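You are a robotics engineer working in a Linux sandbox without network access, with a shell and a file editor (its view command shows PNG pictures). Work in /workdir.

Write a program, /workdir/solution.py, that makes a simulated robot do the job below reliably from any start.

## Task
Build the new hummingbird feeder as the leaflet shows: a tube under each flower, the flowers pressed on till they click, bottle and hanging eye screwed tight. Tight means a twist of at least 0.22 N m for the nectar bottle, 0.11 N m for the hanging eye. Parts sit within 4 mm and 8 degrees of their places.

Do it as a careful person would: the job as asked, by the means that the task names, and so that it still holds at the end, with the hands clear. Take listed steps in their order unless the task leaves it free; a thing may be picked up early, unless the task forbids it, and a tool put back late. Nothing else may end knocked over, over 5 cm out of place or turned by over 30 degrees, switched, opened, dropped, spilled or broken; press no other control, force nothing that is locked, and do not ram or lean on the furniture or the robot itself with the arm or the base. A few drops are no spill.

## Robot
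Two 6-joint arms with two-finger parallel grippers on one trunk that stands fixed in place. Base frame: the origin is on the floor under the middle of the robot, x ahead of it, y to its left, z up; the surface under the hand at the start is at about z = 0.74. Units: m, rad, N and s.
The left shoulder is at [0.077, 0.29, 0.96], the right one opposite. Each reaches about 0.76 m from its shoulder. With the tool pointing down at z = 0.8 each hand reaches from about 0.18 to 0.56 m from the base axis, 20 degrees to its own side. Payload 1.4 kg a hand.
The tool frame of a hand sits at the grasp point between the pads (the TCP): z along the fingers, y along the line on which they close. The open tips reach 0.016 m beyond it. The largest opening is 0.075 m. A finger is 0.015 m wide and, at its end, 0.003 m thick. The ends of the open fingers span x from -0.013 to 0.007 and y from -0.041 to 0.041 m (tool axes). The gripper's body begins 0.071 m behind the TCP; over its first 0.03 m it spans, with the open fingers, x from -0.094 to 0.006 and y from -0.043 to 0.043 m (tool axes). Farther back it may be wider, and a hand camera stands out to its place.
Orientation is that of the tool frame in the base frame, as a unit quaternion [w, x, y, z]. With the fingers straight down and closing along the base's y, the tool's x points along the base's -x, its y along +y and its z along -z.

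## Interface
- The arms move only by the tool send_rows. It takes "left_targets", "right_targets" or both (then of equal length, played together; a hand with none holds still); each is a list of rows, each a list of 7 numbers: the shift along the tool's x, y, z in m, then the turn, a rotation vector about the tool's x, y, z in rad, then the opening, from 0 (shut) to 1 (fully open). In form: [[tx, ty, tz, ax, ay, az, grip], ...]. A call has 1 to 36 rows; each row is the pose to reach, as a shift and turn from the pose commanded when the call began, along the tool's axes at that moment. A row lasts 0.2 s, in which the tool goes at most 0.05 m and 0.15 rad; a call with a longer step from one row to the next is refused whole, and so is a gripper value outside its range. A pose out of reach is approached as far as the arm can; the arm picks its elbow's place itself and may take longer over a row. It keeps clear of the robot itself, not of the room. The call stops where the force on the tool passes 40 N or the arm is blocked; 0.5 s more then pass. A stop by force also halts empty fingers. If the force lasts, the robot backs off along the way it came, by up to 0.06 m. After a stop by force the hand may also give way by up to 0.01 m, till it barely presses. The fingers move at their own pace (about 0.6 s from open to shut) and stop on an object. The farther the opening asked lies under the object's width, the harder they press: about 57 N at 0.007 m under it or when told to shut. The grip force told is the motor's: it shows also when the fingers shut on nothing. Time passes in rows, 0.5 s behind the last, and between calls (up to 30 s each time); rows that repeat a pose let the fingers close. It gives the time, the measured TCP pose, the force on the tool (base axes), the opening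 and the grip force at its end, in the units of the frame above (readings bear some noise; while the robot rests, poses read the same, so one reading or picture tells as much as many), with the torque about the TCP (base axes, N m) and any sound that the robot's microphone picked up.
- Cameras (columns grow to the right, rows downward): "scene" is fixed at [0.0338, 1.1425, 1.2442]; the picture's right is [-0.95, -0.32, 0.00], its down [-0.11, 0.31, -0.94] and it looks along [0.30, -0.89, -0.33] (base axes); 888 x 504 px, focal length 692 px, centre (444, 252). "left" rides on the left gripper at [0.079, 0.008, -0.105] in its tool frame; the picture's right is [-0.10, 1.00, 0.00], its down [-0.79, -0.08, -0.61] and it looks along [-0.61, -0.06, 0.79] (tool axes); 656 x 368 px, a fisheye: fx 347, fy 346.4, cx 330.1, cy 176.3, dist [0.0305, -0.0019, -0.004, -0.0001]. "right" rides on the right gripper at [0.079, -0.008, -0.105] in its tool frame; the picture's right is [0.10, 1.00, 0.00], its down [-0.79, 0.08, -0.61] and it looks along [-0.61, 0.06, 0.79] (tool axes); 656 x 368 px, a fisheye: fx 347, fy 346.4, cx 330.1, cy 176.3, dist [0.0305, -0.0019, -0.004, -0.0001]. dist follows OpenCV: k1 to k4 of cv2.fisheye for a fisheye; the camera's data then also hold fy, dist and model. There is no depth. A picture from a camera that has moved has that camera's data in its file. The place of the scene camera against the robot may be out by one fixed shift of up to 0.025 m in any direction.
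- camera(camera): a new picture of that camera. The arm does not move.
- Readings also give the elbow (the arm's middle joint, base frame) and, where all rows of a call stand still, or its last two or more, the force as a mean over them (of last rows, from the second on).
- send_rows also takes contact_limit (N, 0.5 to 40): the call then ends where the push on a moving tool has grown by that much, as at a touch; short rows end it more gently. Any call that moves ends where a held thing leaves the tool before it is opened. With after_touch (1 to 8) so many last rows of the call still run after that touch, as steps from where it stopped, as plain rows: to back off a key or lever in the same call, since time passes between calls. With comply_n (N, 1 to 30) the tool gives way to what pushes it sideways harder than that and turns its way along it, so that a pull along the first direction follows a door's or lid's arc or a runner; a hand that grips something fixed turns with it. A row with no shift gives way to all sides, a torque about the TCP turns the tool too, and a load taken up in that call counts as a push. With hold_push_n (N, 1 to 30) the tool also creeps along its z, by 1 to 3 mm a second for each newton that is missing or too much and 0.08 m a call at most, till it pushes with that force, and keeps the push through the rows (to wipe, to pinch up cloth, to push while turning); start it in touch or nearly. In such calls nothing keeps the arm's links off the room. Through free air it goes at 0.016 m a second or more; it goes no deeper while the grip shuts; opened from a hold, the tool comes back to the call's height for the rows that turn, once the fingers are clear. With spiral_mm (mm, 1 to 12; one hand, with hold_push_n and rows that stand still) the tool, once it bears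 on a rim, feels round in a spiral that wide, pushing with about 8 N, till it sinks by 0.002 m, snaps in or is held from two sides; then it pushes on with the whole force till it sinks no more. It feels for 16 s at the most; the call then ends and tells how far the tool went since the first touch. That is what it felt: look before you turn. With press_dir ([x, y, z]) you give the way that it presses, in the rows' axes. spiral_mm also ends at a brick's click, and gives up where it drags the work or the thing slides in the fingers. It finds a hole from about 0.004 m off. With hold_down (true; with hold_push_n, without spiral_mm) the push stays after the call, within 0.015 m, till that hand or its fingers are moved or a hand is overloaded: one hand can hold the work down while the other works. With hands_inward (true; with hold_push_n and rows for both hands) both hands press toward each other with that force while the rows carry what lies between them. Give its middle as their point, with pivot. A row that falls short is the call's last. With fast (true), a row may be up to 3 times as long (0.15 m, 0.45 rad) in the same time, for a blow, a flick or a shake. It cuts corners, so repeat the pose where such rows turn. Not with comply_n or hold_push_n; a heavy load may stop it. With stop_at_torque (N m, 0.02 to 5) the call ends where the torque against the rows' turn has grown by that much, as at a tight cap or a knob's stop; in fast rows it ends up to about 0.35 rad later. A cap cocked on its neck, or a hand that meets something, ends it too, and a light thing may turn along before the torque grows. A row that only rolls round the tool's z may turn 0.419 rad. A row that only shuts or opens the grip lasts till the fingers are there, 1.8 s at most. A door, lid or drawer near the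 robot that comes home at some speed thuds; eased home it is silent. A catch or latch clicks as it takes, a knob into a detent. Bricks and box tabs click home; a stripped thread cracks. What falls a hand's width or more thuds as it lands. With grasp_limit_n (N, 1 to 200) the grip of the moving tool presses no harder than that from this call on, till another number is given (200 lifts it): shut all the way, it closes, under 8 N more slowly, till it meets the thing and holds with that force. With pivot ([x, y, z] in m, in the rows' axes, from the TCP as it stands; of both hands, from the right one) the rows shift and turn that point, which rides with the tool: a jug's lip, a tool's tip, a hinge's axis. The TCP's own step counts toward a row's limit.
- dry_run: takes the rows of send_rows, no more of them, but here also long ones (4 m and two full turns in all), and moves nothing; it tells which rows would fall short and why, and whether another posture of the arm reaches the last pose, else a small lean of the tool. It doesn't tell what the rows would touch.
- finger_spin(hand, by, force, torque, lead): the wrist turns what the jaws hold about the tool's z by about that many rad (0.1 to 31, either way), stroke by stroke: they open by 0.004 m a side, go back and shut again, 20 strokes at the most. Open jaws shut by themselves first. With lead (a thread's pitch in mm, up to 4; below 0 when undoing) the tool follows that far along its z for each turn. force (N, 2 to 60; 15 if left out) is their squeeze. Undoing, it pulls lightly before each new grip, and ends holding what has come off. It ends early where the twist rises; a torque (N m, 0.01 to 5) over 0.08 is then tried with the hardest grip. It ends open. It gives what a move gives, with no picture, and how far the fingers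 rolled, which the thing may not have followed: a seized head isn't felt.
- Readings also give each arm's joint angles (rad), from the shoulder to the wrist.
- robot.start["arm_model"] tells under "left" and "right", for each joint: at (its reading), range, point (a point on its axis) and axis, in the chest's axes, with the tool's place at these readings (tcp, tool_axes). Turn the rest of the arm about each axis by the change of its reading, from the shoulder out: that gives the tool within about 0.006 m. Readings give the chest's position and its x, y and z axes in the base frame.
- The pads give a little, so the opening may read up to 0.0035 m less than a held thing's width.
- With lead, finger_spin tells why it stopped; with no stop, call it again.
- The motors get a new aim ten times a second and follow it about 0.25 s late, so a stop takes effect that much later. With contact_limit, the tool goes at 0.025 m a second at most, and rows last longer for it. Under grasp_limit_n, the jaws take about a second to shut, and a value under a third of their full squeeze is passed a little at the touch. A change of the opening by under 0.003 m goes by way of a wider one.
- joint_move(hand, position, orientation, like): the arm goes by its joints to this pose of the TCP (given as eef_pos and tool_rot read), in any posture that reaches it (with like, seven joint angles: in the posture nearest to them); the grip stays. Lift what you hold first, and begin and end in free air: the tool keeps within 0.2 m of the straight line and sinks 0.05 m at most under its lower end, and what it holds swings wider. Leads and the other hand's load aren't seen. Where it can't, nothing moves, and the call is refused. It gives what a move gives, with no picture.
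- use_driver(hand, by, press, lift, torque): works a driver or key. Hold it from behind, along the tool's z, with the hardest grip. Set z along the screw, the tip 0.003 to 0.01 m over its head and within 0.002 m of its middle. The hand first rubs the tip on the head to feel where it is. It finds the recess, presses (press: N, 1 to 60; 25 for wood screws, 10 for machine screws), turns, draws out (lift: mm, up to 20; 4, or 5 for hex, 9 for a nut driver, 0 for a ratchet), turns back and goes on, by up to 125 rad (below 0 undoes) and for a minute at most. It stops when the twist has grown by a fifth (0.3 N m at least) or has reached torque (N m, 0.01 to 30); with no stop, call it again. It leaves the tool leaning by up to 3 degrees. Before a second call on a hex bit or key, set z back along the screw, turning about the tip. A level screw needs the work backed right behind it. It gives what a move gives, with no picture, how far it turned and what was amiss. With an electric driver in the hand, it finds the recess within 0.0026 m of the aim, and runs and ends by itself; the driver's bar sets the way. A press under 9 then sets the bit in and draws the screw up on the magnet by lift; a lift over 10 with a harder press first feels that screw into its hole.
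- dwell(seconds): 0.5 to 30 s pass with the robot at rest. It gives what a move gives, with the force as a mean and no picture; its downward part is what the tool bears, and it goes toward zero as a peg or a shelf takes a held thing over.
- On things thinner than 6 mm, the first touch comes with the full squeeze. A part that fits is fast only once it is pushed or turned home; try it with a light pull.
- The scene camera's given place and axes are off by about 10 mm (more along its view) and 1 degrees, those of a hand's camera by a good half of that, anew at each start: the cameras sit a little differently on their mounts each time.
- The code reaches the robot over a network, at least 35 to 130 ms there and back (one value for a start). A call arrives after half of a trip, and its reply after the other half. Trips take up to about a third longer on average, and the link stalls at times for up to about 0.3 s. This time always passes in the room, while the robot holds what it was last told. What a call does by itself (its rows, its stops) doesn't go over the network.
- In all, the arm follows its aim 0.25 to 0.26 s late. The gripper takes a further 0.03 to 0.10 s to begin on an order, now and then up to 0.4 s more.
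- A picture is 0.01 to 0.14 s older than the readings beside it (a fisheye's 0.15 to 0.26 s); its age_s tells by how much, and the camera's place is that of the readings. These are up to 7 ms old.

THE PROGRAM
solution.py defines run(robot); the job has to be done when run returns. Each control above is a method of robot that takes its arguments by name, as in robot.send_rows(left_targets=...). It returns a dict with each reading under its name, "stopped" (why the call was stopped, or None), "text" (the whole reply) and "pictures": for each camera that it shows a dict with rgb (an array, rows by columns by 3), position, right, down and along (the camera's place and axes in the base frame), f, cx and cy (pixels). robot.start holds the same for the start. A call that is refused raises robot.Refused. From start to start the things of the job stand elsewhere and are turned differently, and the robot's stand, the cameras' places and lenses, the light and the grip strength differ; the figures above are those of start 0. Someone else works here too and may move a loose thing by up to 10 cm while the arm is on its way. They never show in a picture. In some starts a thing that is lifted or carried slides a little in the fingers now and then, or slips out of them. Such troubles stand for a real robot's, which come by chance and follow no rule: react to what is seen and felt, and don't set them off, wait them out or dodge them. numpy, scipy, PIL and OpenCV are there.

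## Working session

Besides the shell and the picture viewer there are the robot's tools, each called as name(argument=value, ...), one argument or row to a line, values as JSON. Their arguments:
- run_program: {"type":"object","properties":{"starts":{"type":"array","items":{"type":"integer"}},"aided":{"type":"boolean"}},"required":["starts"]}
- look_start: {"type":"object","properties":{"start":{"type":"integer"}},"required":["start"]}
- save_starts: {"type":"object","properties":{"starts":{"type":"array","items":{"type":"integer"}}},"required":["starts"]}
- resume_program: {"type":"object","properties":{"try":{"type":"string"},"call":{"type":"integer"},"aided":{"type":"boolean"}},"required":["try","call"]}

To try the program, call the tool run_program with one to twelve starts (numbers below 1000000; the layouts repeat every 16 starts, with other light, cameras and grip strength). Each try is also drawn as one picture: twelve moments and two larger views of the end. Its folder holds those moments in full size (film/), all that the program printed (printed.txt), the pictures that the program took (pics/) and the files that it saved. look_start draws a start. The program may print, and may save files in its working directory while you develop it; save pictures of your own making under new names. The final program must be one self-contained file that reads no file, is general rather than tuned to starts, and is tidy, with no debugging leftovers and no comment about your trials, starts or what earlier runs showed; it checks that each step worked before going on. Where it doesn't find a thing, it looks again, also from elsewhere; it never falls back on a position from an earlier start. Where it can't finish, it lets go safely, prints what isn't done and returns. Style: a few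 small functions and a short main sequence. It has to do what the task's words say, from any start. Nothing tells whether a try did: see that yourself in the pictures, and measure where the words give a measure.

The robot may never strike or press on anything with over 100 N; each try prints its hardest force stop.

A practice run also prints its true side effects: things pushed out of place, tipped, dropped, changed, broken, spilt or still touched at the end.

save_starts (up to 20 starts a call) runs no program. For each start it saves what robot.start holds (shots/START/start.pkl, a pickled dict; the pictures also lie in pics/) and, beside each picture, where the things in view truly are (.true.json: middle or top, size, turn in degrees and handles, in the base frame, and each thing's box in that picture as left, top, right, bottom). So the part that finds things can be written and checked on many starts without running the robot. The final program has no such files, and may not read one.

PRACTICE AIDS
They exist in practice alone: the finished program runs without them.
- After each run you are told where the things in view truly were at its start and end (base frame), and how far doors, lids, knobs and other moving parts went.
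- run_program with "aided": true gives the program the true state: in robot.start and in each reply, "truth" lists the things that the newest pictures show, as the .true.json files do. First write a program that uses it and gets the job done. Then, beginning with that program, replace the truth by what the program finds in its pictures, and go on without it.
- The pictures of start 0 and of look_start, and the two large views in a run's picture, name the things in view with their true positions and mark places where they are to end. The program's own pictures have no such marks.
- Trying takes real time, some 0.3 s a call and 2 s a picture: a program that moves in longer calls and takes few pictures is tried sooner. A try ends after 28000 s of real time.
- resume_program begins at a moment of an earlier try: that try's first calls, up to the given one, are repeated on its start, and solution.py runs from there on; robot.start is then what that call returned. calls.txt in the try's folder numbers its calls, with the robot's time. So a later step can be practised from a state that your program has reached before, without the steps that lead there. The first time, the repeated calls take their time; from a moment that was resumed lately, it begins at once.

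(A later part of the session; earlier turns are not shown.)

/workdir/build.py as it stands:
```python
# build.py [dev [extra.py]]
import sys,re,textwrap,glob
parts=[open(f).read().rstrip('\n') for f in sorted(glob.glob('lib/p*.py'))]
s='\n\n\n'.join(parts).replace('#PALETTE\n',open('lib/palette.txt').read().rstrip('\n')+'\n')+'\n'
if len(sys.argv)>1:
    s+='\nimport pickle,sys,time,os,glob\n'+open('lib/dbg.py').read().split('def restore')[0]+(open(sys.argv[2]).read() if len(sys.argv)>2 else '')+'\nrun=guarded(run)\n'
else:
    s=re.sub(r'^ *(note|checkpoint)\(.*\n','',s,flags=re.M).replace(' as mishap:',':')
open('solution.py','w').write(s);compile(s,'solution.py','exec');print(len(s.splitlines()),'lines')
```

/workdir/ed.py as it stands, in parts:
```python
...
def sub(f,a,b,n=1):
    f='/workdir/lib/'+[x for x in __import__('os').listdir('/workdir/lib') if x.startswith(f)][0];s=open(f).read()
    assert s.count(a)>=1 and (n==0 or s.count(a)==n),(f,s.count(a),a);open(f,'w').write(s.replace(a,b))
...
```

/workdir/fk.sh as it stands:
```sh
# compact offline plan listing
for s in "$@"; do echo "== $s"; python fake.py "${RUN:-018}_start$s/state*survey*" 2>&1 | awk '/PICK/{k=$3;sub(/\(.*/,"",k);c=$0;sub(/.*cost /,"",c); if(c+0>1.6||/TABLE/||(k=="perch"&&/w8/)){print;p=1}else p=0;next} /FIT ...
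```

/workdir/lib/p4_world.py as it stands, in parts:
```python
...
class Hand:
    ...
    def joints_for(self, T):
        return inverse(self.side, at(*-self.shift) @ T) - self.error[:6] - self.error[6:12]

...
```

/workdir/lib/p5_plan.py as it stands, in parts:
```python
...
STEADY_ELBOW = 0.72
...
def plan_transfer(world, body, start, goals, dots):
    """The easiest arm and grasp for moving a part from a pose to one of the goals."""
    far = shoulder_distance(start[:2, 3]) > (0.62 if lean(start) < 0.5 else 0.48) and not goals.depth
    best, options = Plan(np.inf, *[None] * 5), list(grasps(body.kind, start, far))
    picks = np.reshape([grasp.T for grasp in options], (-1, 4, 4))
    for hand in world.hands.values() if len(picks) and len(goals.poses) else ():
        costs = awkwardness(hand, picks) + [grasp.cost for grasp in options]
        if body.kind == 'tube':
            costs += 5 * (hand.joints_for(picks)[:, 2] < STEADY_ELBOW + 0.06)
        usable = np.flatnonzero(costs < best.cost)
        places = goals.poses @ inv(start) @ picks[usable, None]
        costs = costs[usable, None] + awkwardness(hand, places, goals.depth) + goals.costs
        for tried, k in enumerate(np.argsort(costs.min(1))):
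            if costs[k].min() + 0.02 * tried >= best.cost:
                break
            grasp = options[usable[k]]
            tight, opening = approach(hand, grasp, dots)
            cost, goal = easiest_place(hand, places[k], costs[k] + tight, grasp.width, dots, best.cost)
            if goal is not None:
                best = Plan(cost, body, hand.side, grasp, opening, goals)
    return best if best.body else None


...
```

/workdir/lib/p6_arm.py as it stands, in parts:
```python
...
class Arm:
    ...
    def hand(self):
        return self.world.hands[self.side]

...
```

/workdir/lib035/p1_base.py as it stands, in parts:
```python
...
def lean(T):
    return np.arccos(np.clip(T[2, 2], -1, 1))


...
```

```bash
cd /workdir && cat lib/p6_arm.py lib/dbg.py ed.py
```

```text
# ---------------------------------------------------------------- moving an arm

STIFFNESS = np.array([80, 80, 80, 40, 10, 10])
SAG = np.array([0, -5, -3.3, -1, 0, 0]) * MM
# Limits of the grip (N); a part that is held by its edge would shoot out of a firm one.
FIRM, GENTLE = 200, 6
# Dying swings of the wrist, in units of its joints' friction.
SHAKE = np.linspace([0, 0, 0, 2.3, 2.8, 2.8], [0, 0, 0, 0.9, 0.9, 0.9], 9) * (-1) ** np.arange(9)[:, None]


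def friction(q):
    """How far each joint trails its command."""
    return np.array([8, 16 + 17 * abs(np.sin(q[1])), 15.4, 16, 14.3, 14.7]) * MM


class Arm:
    """Moves one hand to true poses, leading each joint by as much as its friction holds it back."""

    def __init__(self, robot, world, side):
        self.robot, self.world, self.side = robot, world, side
        self.command, self.opening = self.hand.q, FULL_OPENING
        self.sag, self.clicks = SAG.copy(), 0

    @property
    def hand(self):
        return self.world.hands[self.side]

    @property
    def load(self):
        return next(iter(self.world.riders(self.hand)), None)

    def rows_to(self, commands):
        """Take up to a call's worth of joint commands off the list; steps that are too long for a row are split."""
        path = [self.command]
        while commands and len(path) <= 36 and abs(path[-1] - path[0])[[0, 4, 5]].sum() < 2.7:
            step, change = inv(forward(self.side, path[-1])) @ forward(self.side, commands[0]), commands[0] - path[-1]
            rows = int(max(norm(step[:3, 3]) / 0.045, norm(rotvec(step)) / 0.14, abs(change).max() / 0.2)) + 1
            path.append(commands.pop(0) if rows == 1 else path[-1] + change / rows)
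        return path[1:]

    def send(self, commands, opening=None, **options):
        """Play joint commands as rows; a new opening applies from half way on."""
        commands = list(np.clip(commands, Q_LOW + [0, 0, 0.3, 0.01, 0.01, 0.01], Q_HIGH - 0.01))
        openings = [self.opening] * (len(commands) // 2)
        self.opening = self.opening if opening is None else min(opening, FULL_OPENING)
        while commands:
            path = self.rows_to(commands)
            steps = [inv(forward(self.side, self.command)) @ forward(self.side, q) for q in path]
            rows = [np.r_[T[:3, 3], rotvec(T), (openings.pop() if openings else self.opening) / FULL_OPENING].tolist() for T in steps]
            try:
                reply = self.robot.send_rows(**{self.side + '_targets': rows}, **options)
            except self.robot.Refused as refusal:
                raise Mishap(refusal) from refusal
            self.hand.read(reply)
            self.command = self.hand.q if reply['stopped'] else path[-1]
            heard = str(reply.get('heard'))
            self.clicks += heard.count('snap') - heard.count('pop')
            if reply['stopped'] or 'out of reach' in reply['text']:
                self.rest()
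            if reply['stopped'] and 'torque' not in reply['stopped']:
                raise Mishap(reply['stopped'])
            if reply['stopped']:
                break
        return reply

    def rest(self):
        """Command outright the pose that the hand is in; rows count from the command, so errors in it would add up."""
        q = np.clip(self.hand.q + self.sag, Q_LOW + 0.01, Q_HIGH - 0.01)
        T = forward(self.side, q)
        orientation = np.roll(Rotation.from_matrix(T[:3, :3]).as_quat(), 1)
        with suppress(self.robot.Refused):
            self.hand.read(self.robot.joint_move(hand=self.side, position=T[:3, 3].tolist(), orientation=orientation.tolist()))
            self.command = q

    def follow(self, path, hold=2, relax=True, push=0.0, twist=0.0, **options):
        """Go along joint angles, while the load bears down with a push (N) and clockwise with a twist (N m)."""
        if path is None or np.isnan(path).any():
            raise Mishap('there is no way to that pose')
        path = np.vstack([self.hand.q, path])
        lead, commands = np.zeros(6), []
        for before, q in zip(path, path[1:]):
            lead = np.clip(lead + (q - before) / 0.0015, -1, 1)
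            commands.append(q + self.sag + lead * friction(q) + self.effort(q, push, twist) * (not relax))
        end = path[-1] + self.sag + self.effort(path[-1], push, twist)
        reply = self.send(commands + [end + lead * friction(end)] * hold + [end] * relax, **options)
        heavy = self.load and self.load.kind == 'basin'
        if not push and norm((self.hand.true_pose(path[-1]) - self.hand.T)[:3, 3]) > (0.055 if heavy else 0.022):
            self.rest()
            raise Mishap('something holds the hand up')
        return reply

    def effort(self, q, push, twist):
        """How far the command must lie beyond the joints for such a push and twist."""
        q = q + self.hand.error[:6]
        foot = forward(self.side, q) @ (self.load.T if self.load else at(z=0.016))
        return -np.array([0, 0, push, 0, 0, twist]) @ jacobian(self.side, q, foot[:3, 3]) / STIFFNESS

    def move(self, T, step=0.01, **options):
        return self.follow(straight(self.hand, self.hand.T, T, step), **options)

    def rise(self, height):
        q = raised(self.hand, self.hand.T, self.hand.T[2, 3] + height)
        if slack(q) > 0:
            self.move(self.hand.true_pose(q), 0.005)

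    def travel(self, T, opening=None):
        route = plan_route(self.world, self.hand, T, max(opening or 0, self.hand.width), self.load)
        self.follow(route, opening=opening)
        self.rest()

    def turn(self, axis, angle, **options):
        angles = np.linspace(0, angle, int(angle / 0.1) + 2)[1:]
        return self.follow(self.hand.joints_for(turned_about(axis, self.hand.T, angles)), relax=False, **options)

    def swing(self, T):
        """Turn the wrist to a pose nearby, while the fingertips keep to the straight way."""
        ends = self.hand.q, self.hand.joints_for(T)
        steps = int(abs(ends[1] - ends[0]).max() / 0.12) + 2
        poses = np.array([self.hand.true_pose(q) for q in np.linspace(*ends, steps)])
        poses[:, :3, 3] = np.linspace(self.hand.T[:3, 3], T[:3, 3], steps)
        self.follow([stretched(self.hand, T) for T in poses[1:]])

    def error(self, T, point):
        """The shift of a point of the tool, and the turn, that would bring the hand to T."""
        return (apply(T, [point]) - apply(self.hand.T, [point]))[0], rotvec(T @ inv(self.hand.T))

    def settle(self, T, point, across, height):
        """Bring a point of the tool to where it is at T: by the whole arm, then by the wrist alone."""
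        for attempt in range(4):
            shift, spin = self.error(T, point)
            if abs(shift[2]) < height * (1 + attempt / 4) and norm(shift[:2]) < 0.004 and norm(spin[:2]) < 0.035:
                break
            self.move(T)
            change = 0.25 * np.clip(self.command - self.sag - self.hand.q, -0.01, 0.01) * [0, 1, 1, 1, 0, 0]
            self.sag = np.clip(self.sag + change, SAG - 0.009, SAG + 0.009)
        for attempt in range(2):
            shift, spin = self.error(T, point)
            if norm(shift[:2]) > across * (1 + attempt / 2) or abs(spin[2]) > 0.015 + 10 * across:
                self.shake(T, point, 0.6 * across / height)

    def shake(self, T, point, level=0.0):
        """Shake the wrist free of its friction, so that a point of the tool comes to rest over where it is at T, or level with it too."""
        q, (shift, spin) = self.hand.q, self.error(T, point)
        J = jacobian(self.side, q + self.hand.error[:6], apply(self.hand.T, [point])[0] - self.hand.shift)
        weights = np.array([1, 1, level, 0, 0, 0.1])
        change = np.clip(np.linalg.pinv(J[:, 3:] * weights[:, None]) @ (np.r_[shift, spin] * weights), -0.05, 0.05)
        middle = np.r_[self.command[:3], (q + self.sag)[3:] + change - 0.002]
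        self.send([*(middle + SHAKE * friction(q)), middle])

    def grip(self, opening, force=FIRM):
        self.opening = min(opening, FULL_OPENING)
        self.send([self.command] * 2, grasp_limit_n=force)

    def look(self, search=()):
        """Take a picture and learn from it; a stretched arm needs a moment to come to rest."""
        if self.hand.q[2] < STEADY_ELBOW:
            self.hand.read(self.robot.dwell(seconds=1))
        picture = Picture(self.robot.camera(camera=self.side)['pictures'][self.side]['rgb'])
        self.world.observe(self.hand, picture, search)
        return picture
def overlay(world,hand,rgb,sc=1.5):
    im=cv2.resize(np.asarray(rgb,np.uint8)[:,:,::-1],None,fx=sc,fy=sc,interpolation=cv2.INTER_CUBIC)
    B=world.in_view(hand);S=world.scene(hand,B)
    for b,(m,T),c in zip(B,S,contours(S)):
        uv=project(apply(T,c.points))
        for u in uv: cv2.circle(im,tuple((((u+.5)*sc-.5)*4).round().astype(int)),3,(0,255,0) if b.seen else (255,0,255),-1,cv2.LINE_AA,2)
        if len(uv) and b.kind in KINDS: cv2.putText(im,b.kind[:2]+'%d'%(getattr(b,'q',0)*100),tuple((uv.max(0)*sc).astype(int)),0,0.4,(0,0,0),1,cv2.LINE_AA)
    return im
_follow=World.follow
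def follow(self,picture,hand,body,contour):
    m=_follow(self,picture,hand,body,contour);body.q=m.quality;return m
World.follow=follow
def describe(b):
    T=b.pose();return '%s(%.0f %.0f %.0f l%.0f h%.0f c%d)'%(b.kind,*b.middle()*1000,np.degrees(lean(T)),np.degrees(heading(T)),b.credit)
class G: cap=2000;t=0;calls=0;log=None;n=0;rec=None;world=None;last=None
def fmt(a):
    if isinstance(a,(float,np.floating)): return '%.1f'%(a*1000)
    if isinstance(a,np.ndarray): return '['+' '.join('%.1f'%(x*1000) for x in a.ravel())+']'
    return str(a)
def note(*a):
    if G.log is None: G.log=open('log.txt','w')
    print('%d t%.0f'%(G.calls,G.t),*map(fmt,a),file=G.log,flush=True)
class Spy:
    def __init__(s,robot): s.r=robot;s.start=robot.start;s.Refused=robot.Refused;s.known=set(robot.start)|{'stopped','text','pictures','truth'}
    def __getattr__(s,name):
        def call(**k):
            if G.calls>G.cap: raise RuntimeError('call cap')
            G.calls+=1;o=getattr(s.r,name)(**k);G.t=o.get('t',G.t)
            if 't' in o: G.last=o
            if 'truth' in o: G.truth=o['truth']
            x={a:b for a,b in o.items() if a not in s.known and 'mean' not in a and 'allow' not in a and a not in ('taken','stops so far') and 'stopped' not in a}
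            if x or o.get('stopped'): note('  reply',name,(o.get('stopped') or '')[:90],str(x)[:200])
            return o
        return call
if 'Builder' in globals():
    _look=Arm.look
    def look(self,*a,**k):
        rgb=_look(self,*a,**k);h=self.hand
        if G.rec is None: G.rec=open('rec.pkl','wb')
        pickle.dump(dict(call=G.calls,side=self.side,q=h.q,err=h.error.copy(),hand=h.T,w=h.width,cam=h.camera.pose(),truth=getattr(G,'truth',None),B=[(b.kind,b.pose(),b.seen,id(b)) for b in self.world.in_view(h)],Q=[getattr(b,'q',0) for b in self.world.in_view(h)]),G.rec);G.rec.flush()
        return rgb
    Arm.look=look
    _send=Arm.send
    def send(self,*a,**k):
        o=_send(self,*a,**k);s=self.side
        with open('moves.pkl','ab') as f: pickle.dump((G.calls,s,self.command,self.hand.q,np.r_[o[s+'_wrist_force'],o[s+'_ft_torque']],self.sag.copy(),sys._getframe(1).f_code.co_name,np.array(a[0])),f)
        return o
    Arm.send=send
    _pick=Builder.pick
    def pick(self,plan):
        body=plan.body;note('PICK',describe(body),plan.side,'tilt %.0f w%.0f o%.0f cost %.1f'%(np.degrees(plan.grasp.tilt),plan.grasp.width*1000,plan.opening*1000,plan.cost),'' if plan.goals.depth else 'TO TABLE')
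        _pick(self,plan);arm=self.busy
        note('  held w',arm.hand.width,body.T[:3,3],'q%.2f'%body.quality)
    Builder.pick=pick
    def posture(h,T):
        q=h.joints_for(T);return '%s tilt %.0f r%.0f q3 %.2f q5 %.1f q6 %.1f'%(h.side,np.degrees(np.arctan2(-T[2,0],-T[2,2])),1000*norm((T[:3,3]-SHOULDER[h.side])[:2]),q[2],q[4],q[5])
    _fit=Builder.fit
    def fit(self,arm,seat): note('FIT',seat_pose(seat)[:2,3],posture(arm.hand,seat_pose(seat)@inv(arm.load.T)));_fit(self,arm,seat)
    Builder.fit=fit
    _sd=Builder.set_down
    def set_down(self,arm,T): b=arm.load;note('SET',T[:2,3],'lean %.0f'%np.degrees(lean(T)),posture(arm.hand,T@inv(b.T)));_sd(self,arm,T);note('  lies',describe(b))
    Builder.set_down=set_down
def checkpoint(b,kind):
    if kind=='survey': note('SURVEY',{k:len(b.world.things(k)) for k in KINDS if b.world.lacks(k)},*[describe(x) for x in b.world.things() if x.credit<2 or lean(x.pose())>.2 or x.kind=='basin'])
    save(b,kind)
def build(b,kinds):
    b.basin.fast=True
    for kind in kinds:
        try: b.complete(kind);b.secure_flowers()
        except Hopeless as e:
            note('HOPELESS',kind,e);b.stand_clear()
    b.stand_clear();note('END missing',{k:int(b.missing(k)) for k in PLACES if b.missing(k)})
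def guarded(f):
    def run(robot):
        try: f(Spy(robot))
        except Exception:
            import traceback;note('CRASH',traceback.format_exc())
        note('cpu %.0f'%time.process_time())
    return run
def save(b,name):
    r=b.robot
    for o in (b,*b.arms.values()): o.robot=None
    import types;m=sys.modules.setdefault('dev',types.ModuleType('dev'))
    for c in (Builder,Arm,World,Hand,Body,Mesh,Plan,Grasp,Goals): c.__module__='dev';setattr(m,c.__name__,c)
    M={x:x.mesh for x in b.world.members if isinstance(x,Body)}
    for x in M: x.mesh=None
    pickle.dump(b,open(f'state_{G.calls:04d}_{name}.pkl','wb'))
    for x in M: x.mesh=M[x]
    for o in (b,*b.arms.values()): o.robot=r
def restore(f,robot=None):
    import types;m=sys.modules.setdefault('dev',types.ModuleType('dev'))
    for c in (Builder,Arm,World,Hand,Body,Mesh,Plan,Grasp,Goals): setattr(m,c.__name__,c)
    f=sorted(glob.glob('/workdir/runs/'+f))[-1];b=pickle.load(open(f,'rb'));G.calls=int(os.path.basename(f)[6:10])
    for x in b.world.members:
        if isinstance(x,Body): x.mesh=MESH.get(x.kind);x.missed=False
        else: x.setbacks=getattr(x,'setbacks',[])
    if not hasattr(b.world,'vanished'):
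        b.world.vanished=[]
        for x in b.world.members: x.sightings=3
    if not hasattr(b,'busy'):
        b.busy,b.plan,b.deliveries=b.arms['right'],None,0
        for a in b.arms.values(): a.sag=SAG.copy()
    for o in (b,*b.arms.values()): o.robot=robot;o.last_place=getattr(o,'last_place',WORKPLACE)
    if 'earlier_clicks' not in vars(b):
        b.earlier_clicks=b.arms['left'].clicks=0;b.arms['right'].clicks=len(b.fitted('flower'))
    return b
import re
def sub(f,a,b,n=1):
    f='/workdir/lib/'+[x for x in __import__('os').listdir('/workdir/lib') if x.startswith(f)][0];s=open(f).read()
    assert s.count(a)>=1 and (n==0 or s.count(a)==n),(f,s.count(a),a);open(f,'w').write(s.replace(a,b))
def put(f,text):
    """replace the def/class that text begins with (same indentation)"""
    f='/workdir/lib/'+[x for x in __import__('os').listdir('/workdir/lib') if x.startswith(f)][0];s=open(f).read();text=text.strip('\n')
    m=re.match(r'( *)((?:def|class) \w+[(:])',text);ind=m.group(1)
    hits=list(re.finditer(r'^'+ind+re.escape(m.group(2))+r'.*\n(?:(?:'+ind+r' +.*)?\n)*',s,re.M));assert len(hits)==1,(f,m.group(2),len(hits))
    h=hits[0];tail=h.group(0)[len(h.group(0).rstrip('\n')):];open(f,'w').write(s[:h.start()]+text+tail+s[h.end():])
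```

```bash
cd /workdir && cat runs/035_start*/log.txt runs/025_start*/log.txt | grep " FIT" | sed 's/.*tilt \(-\?[0-9]*\).*/\1/' | awk '{b=int(($1+70)/7+0.5)*7-70; c[b]++} END{for(k in c) print k,c[k]}' | sort -n | tr '\n' ';'; echo; ls runs/036_start29 | grep state | tr '\n' ' '; cat rd.py
```

```text
-42 1;-35 3;-21 4;-14 4;-7 4;0 7;7 154;14 73;21 71;28 49;35 39;42 15;49 6;
state_0030_cover.pkl state_0030_survey.pkl state_0045_cover.pkl state_0060_tube.pkl state_0071_tube.pkl state_0083_tube.pkl state_0096_tube.pkl state_0114_tube.pkl state_0126_tube.pkl state_0146_tube.pkl state_0164_tube.pkl state_0181_tube.pkl state_0194_tube.pkl state_0213_tube.pkl state_0246_tube.pkl state_0287_tube.pkl state_0327_tube.pkl state_0375_tube.pkl state_0415_tube.pkl state_0463_tube.pkl state_0503_tube.pkl state_0551_tube.pkl state_0591_tube.pkl state_0638_tube.pkl state_0686_tube.pkl state_0726_tube.pkl state_0775_tube.pkl state_0816_tube.pkl state_0858_tube.pkl state_0898_tube.pkl state_0946_tube.pkl state_0987_tube.pkl state_1027_tube.pkl state_1075_tube.pkl state_1115_tube.pkl state_1163_tube.pkl state_1204_tube.pkl state_1236_flower.pkl state_1249_flower.pkl state_1284_flower.pkl state_1297_flower.pkl state_1323_flower.pkl state_1335_flower.pkl state_1354_flower.pkl state_1366_flower.pkl state_1382_flower.pkl state_1385_perch.pkl state_1397_perch.pkl state_1406_perch.pkl state_1417_perch.pkl state_1432_perch.pkl state_1444_perch.pkl state_1458_perch.pkl state_1469_perch.pkl state_1478_perch.pkl state_1482_perch.pkl state_1494_perch.pkl state_1504_perch.pkl state_1516_perch.pkl state_1525_perch.pkl state_1537_perch.pkl state_1547_perch.pkl state_1559_perch.pkl state_1574_perch.pkl state_1585_perch.pkl state_1601_perch.pkl state_1612_perch.pkl state_1618_perch.pkl state_1620_ring.pkl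 state_1635_ring.pkl state_1650_bottle.pkl state_1665_bottle.pkl state_1678_bottle.pkl state_1692_bottle.pkl state_1707_bottle.pkl state_1720_bottle.pkl state_1734_bottle.pkl state_1747_bottle.pkl state_1763_moat.pkl state_1777_moat.pkl state_1791_eye.pkl state_1821_eye.pkl state_1837_eye.pkl state_1850_eye.pkl state_1861_eye.pkl state_1870_eye.pkl state_1884_eye.pkl state_1896_eye.pkl state_1908_eye.pkl state_1933_eye.pkl state_1945_eye.pkl state_1970_eye.pkl state_1984_eye.pkl state_1995_eye.pkl state_2019_eye.pkl # rd.py RUNDIR statecall kind calls... : rediscover the loose thing of that kind in recorded pictures
from view import *
load(globals());exec(open('lib/dbg.py').read());G.log=sys.stdout
_bf=World.best_fit
def bf(self,p,h,m,P,*a):
    q,T=_bf(self,p,h,m,P,*a)
    if os.environ.get("V"): print("   from %.0f"%np.degrees(lean(P[0])),[int(np.degrees(np.arctan2(x[1,2],x[0,2]))) for x in P],"q%.2f"%q,T is not None and "l%.0f y%.0f"%(np.degrees(lean(T)),np.degrees(np.arctan2(T[1,2],T[0,2]))))
    return q,T
World.best_fit=bf
d,sc,kind=sys.argv[1:4];R=records('runs/'+d);ims=[];lab=[]
for c in map(int,sys.argv[4:]):
    r=min(R,key=lambda r:abs(r['call']-c))
    b=restore(d+'/state_%04d*'%int(sc));w=b.world;h=w.hands[r['side']]
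    h.moved(r['q'],r['w']);h.correct(r['err']-h.error);p=Picture(cv2.imread(r['file'])[:,:,::-1])
    for x in b.loose(kind):
        if lean(x.T)>.2 or x.credit<2: w.forget(x)
    old=w.things();w.observe(h,p,[kind]);print(r['call'],[describe(x)+' q%.2f'%x.quality for x in w.things(kind) if x not in old])
    B=w.in_view(h);ims.append(draw(dict(r,cam=h.camera.pose(),B=[(x.kind,x.pose(),x.seen,0) for x in B],Q=[x.quality for x in B]),float(os.environ.get('S',1.6)),eval(os.environ.get('BOX','250,20,410,180'))));lab.append(str(c))
mont(ims,int(os.environ.get('C',6)),'v/m.png',1,lab)
```

```bash
cd /workdir && grep -B3 -A12 -E "FIT.*tilt -(42|35)" runs/035_start*/log.txt runs/025_start*/log.txt | grep -E "PICK|FIT|MISHAP|after" | cut -c6-150 | head -30; S=1.2 BOX=170,0,490,250 C=4 python rd.py 036_start29 213 tube 140 232 273 317 361
```

```text
035_start84/log.txt-496 t843 PICK tube(504 197 744 l86 h91 c2) left tilt 52 w14 o46 cost 2.4 
035_start84/log.txt:508 t861 FIT [451.5 -111.5] left tilt -35 r565 q3 0.91 q5 0.6 q6 -1.7
035_start84/log.txt-531 t898   after [-0.5 -0.3 0.0] 0.8 q0.81 True
035_start84/log.txt-531 t898 PICK flower(546 -299 750 l1 h59 c2) right tilt 7 w30 o49 cost 0.0 
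035_start84/log.txt-546 t923 FIT [435.1 -167.6] right tilt 5 r397 q3 1.56 q5 0.0 q6 0.0
025_start66/log.txt-756 t1144 PICK bottle(439 -184 767 l92 h-90 c2) right tilt 56 w56 o75 cost 2.0 
025_start66/log.txt:770 t1166 FIT [377.7 3.9] right tilt -35 r439 q3 1.24 q5 0.6 q6 -1.3
025_start66/log.txt-792 t1204   after [-0.1 0.3 0.6] 1.1 q0.83 True
025_start66/log.txt-807 t1233   after [-0.0 0.1 -0.1] 9.7 q0.81 True
025_start66/log.txt-820 t1259   after [-0.2 0.1 -0.9] 7.4 q0.80 True
140 ['tube(333 339 756 l0 h-1 c1) q0.88']
232 ['tube(381 -15 788 l0 h-1 c1) q0.68']
273 ['tube(381 -15 788 l0 h-5 c1) q0.69']
317 []
361 ['tube(381 -15 788 l0 h-11 c1) q0.79']
```

View /workdir/v/m.png

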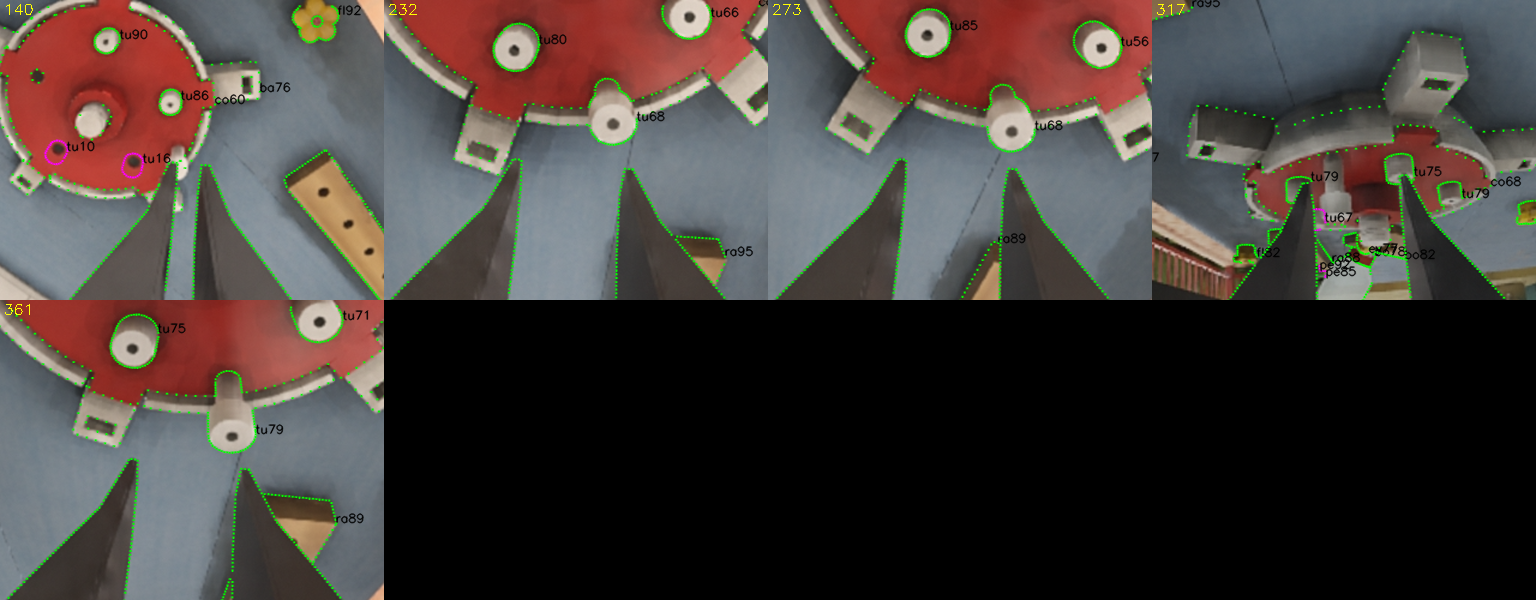

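```bash
cd /workdir && python - <<'E'
from ed import *
sub('p5',"""            costs += 5 * (hand.joints_for(picks)[:, 2] < STEADY_ELBOW + 0.06)
""","""            costs += 5 * (hand.joints_for(picks)[:, 2] < STEADY_ELBOW + 0.06)
        if body.kind == 'perch' and goals.depth and lean(start) > 0.5:
            costs += 5  # Held that way, its stem does not show.
""")
E
python build.py dev && RUN=035 timeout 500 sh fk.sh 92 83
```

```text
2078 lines
== 92
471 t6 END missing {}
== 83
147 t3 PICK flower(539 -294 749 l0 h44 c2) right tilt 35 w30 o49 cost 1.9 
154 t3 FIT [489.6 100.6] right tilt 35 r583 q3 0.87 q5 -0.2 q6 -0.3
162 t3 PICK basin(533 75 773 l0 h5 c2) left tilt 28 w18 o37 cost 9.2 TO TABLE
169 t14 SET [520.0 80.0] lean 0 left tilt 28 r508 q3 1.10 q5 -0.4 q6 -1.1
190 t14 PICK bottle(372 24 806 l0 h-0 c2) left tilt 14 w56 o75 cost 0.4 TO TABLE
197 t18 SET [530.0 415.0] lean 0 left tilt 14 r481 q3 1.11 q5 0.1 q6 0.2
203 t18 PICK flower(692 88 749 l0 h53 c2) left tilt 49 w30 o49 cost 11.3 TO TABLE
209 t21 SET [390.0 105.0] lean 0 left tilt 49 r371 q3 2.56 q5 -0.1 q6 -0.1
229 t21 PICK basin(520 80 772 l0 h125 c2) left tilt 14 w18 o37 cost 6.3 TO TABLE
235 t21 SET [390.0 45.0] lean 0 left tilt 14 r415 q3 1.63 q5 -0.0 q6 -0.2
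284 t21 PICK basin(390 45 772 l0 h125 c2) left tilt 7 w18 o37 cost 6.1 TO TABLE
291 t22 SET [370.0 40.0] lean 0 left tilt 7 r404 q3 1.58 q5 0.1 q6 1.2
419 t24 PICK eye(713 -247 759 l0 h97 c2) right tilt 53 w28 o47 cost 2.9 TO TABLE
426 t25 SET [500.0 -200.0] lean 0 right tilt 53 r446 q3 1.99 q5 0.7 q6 0.7
545 t26 END missing {}
```

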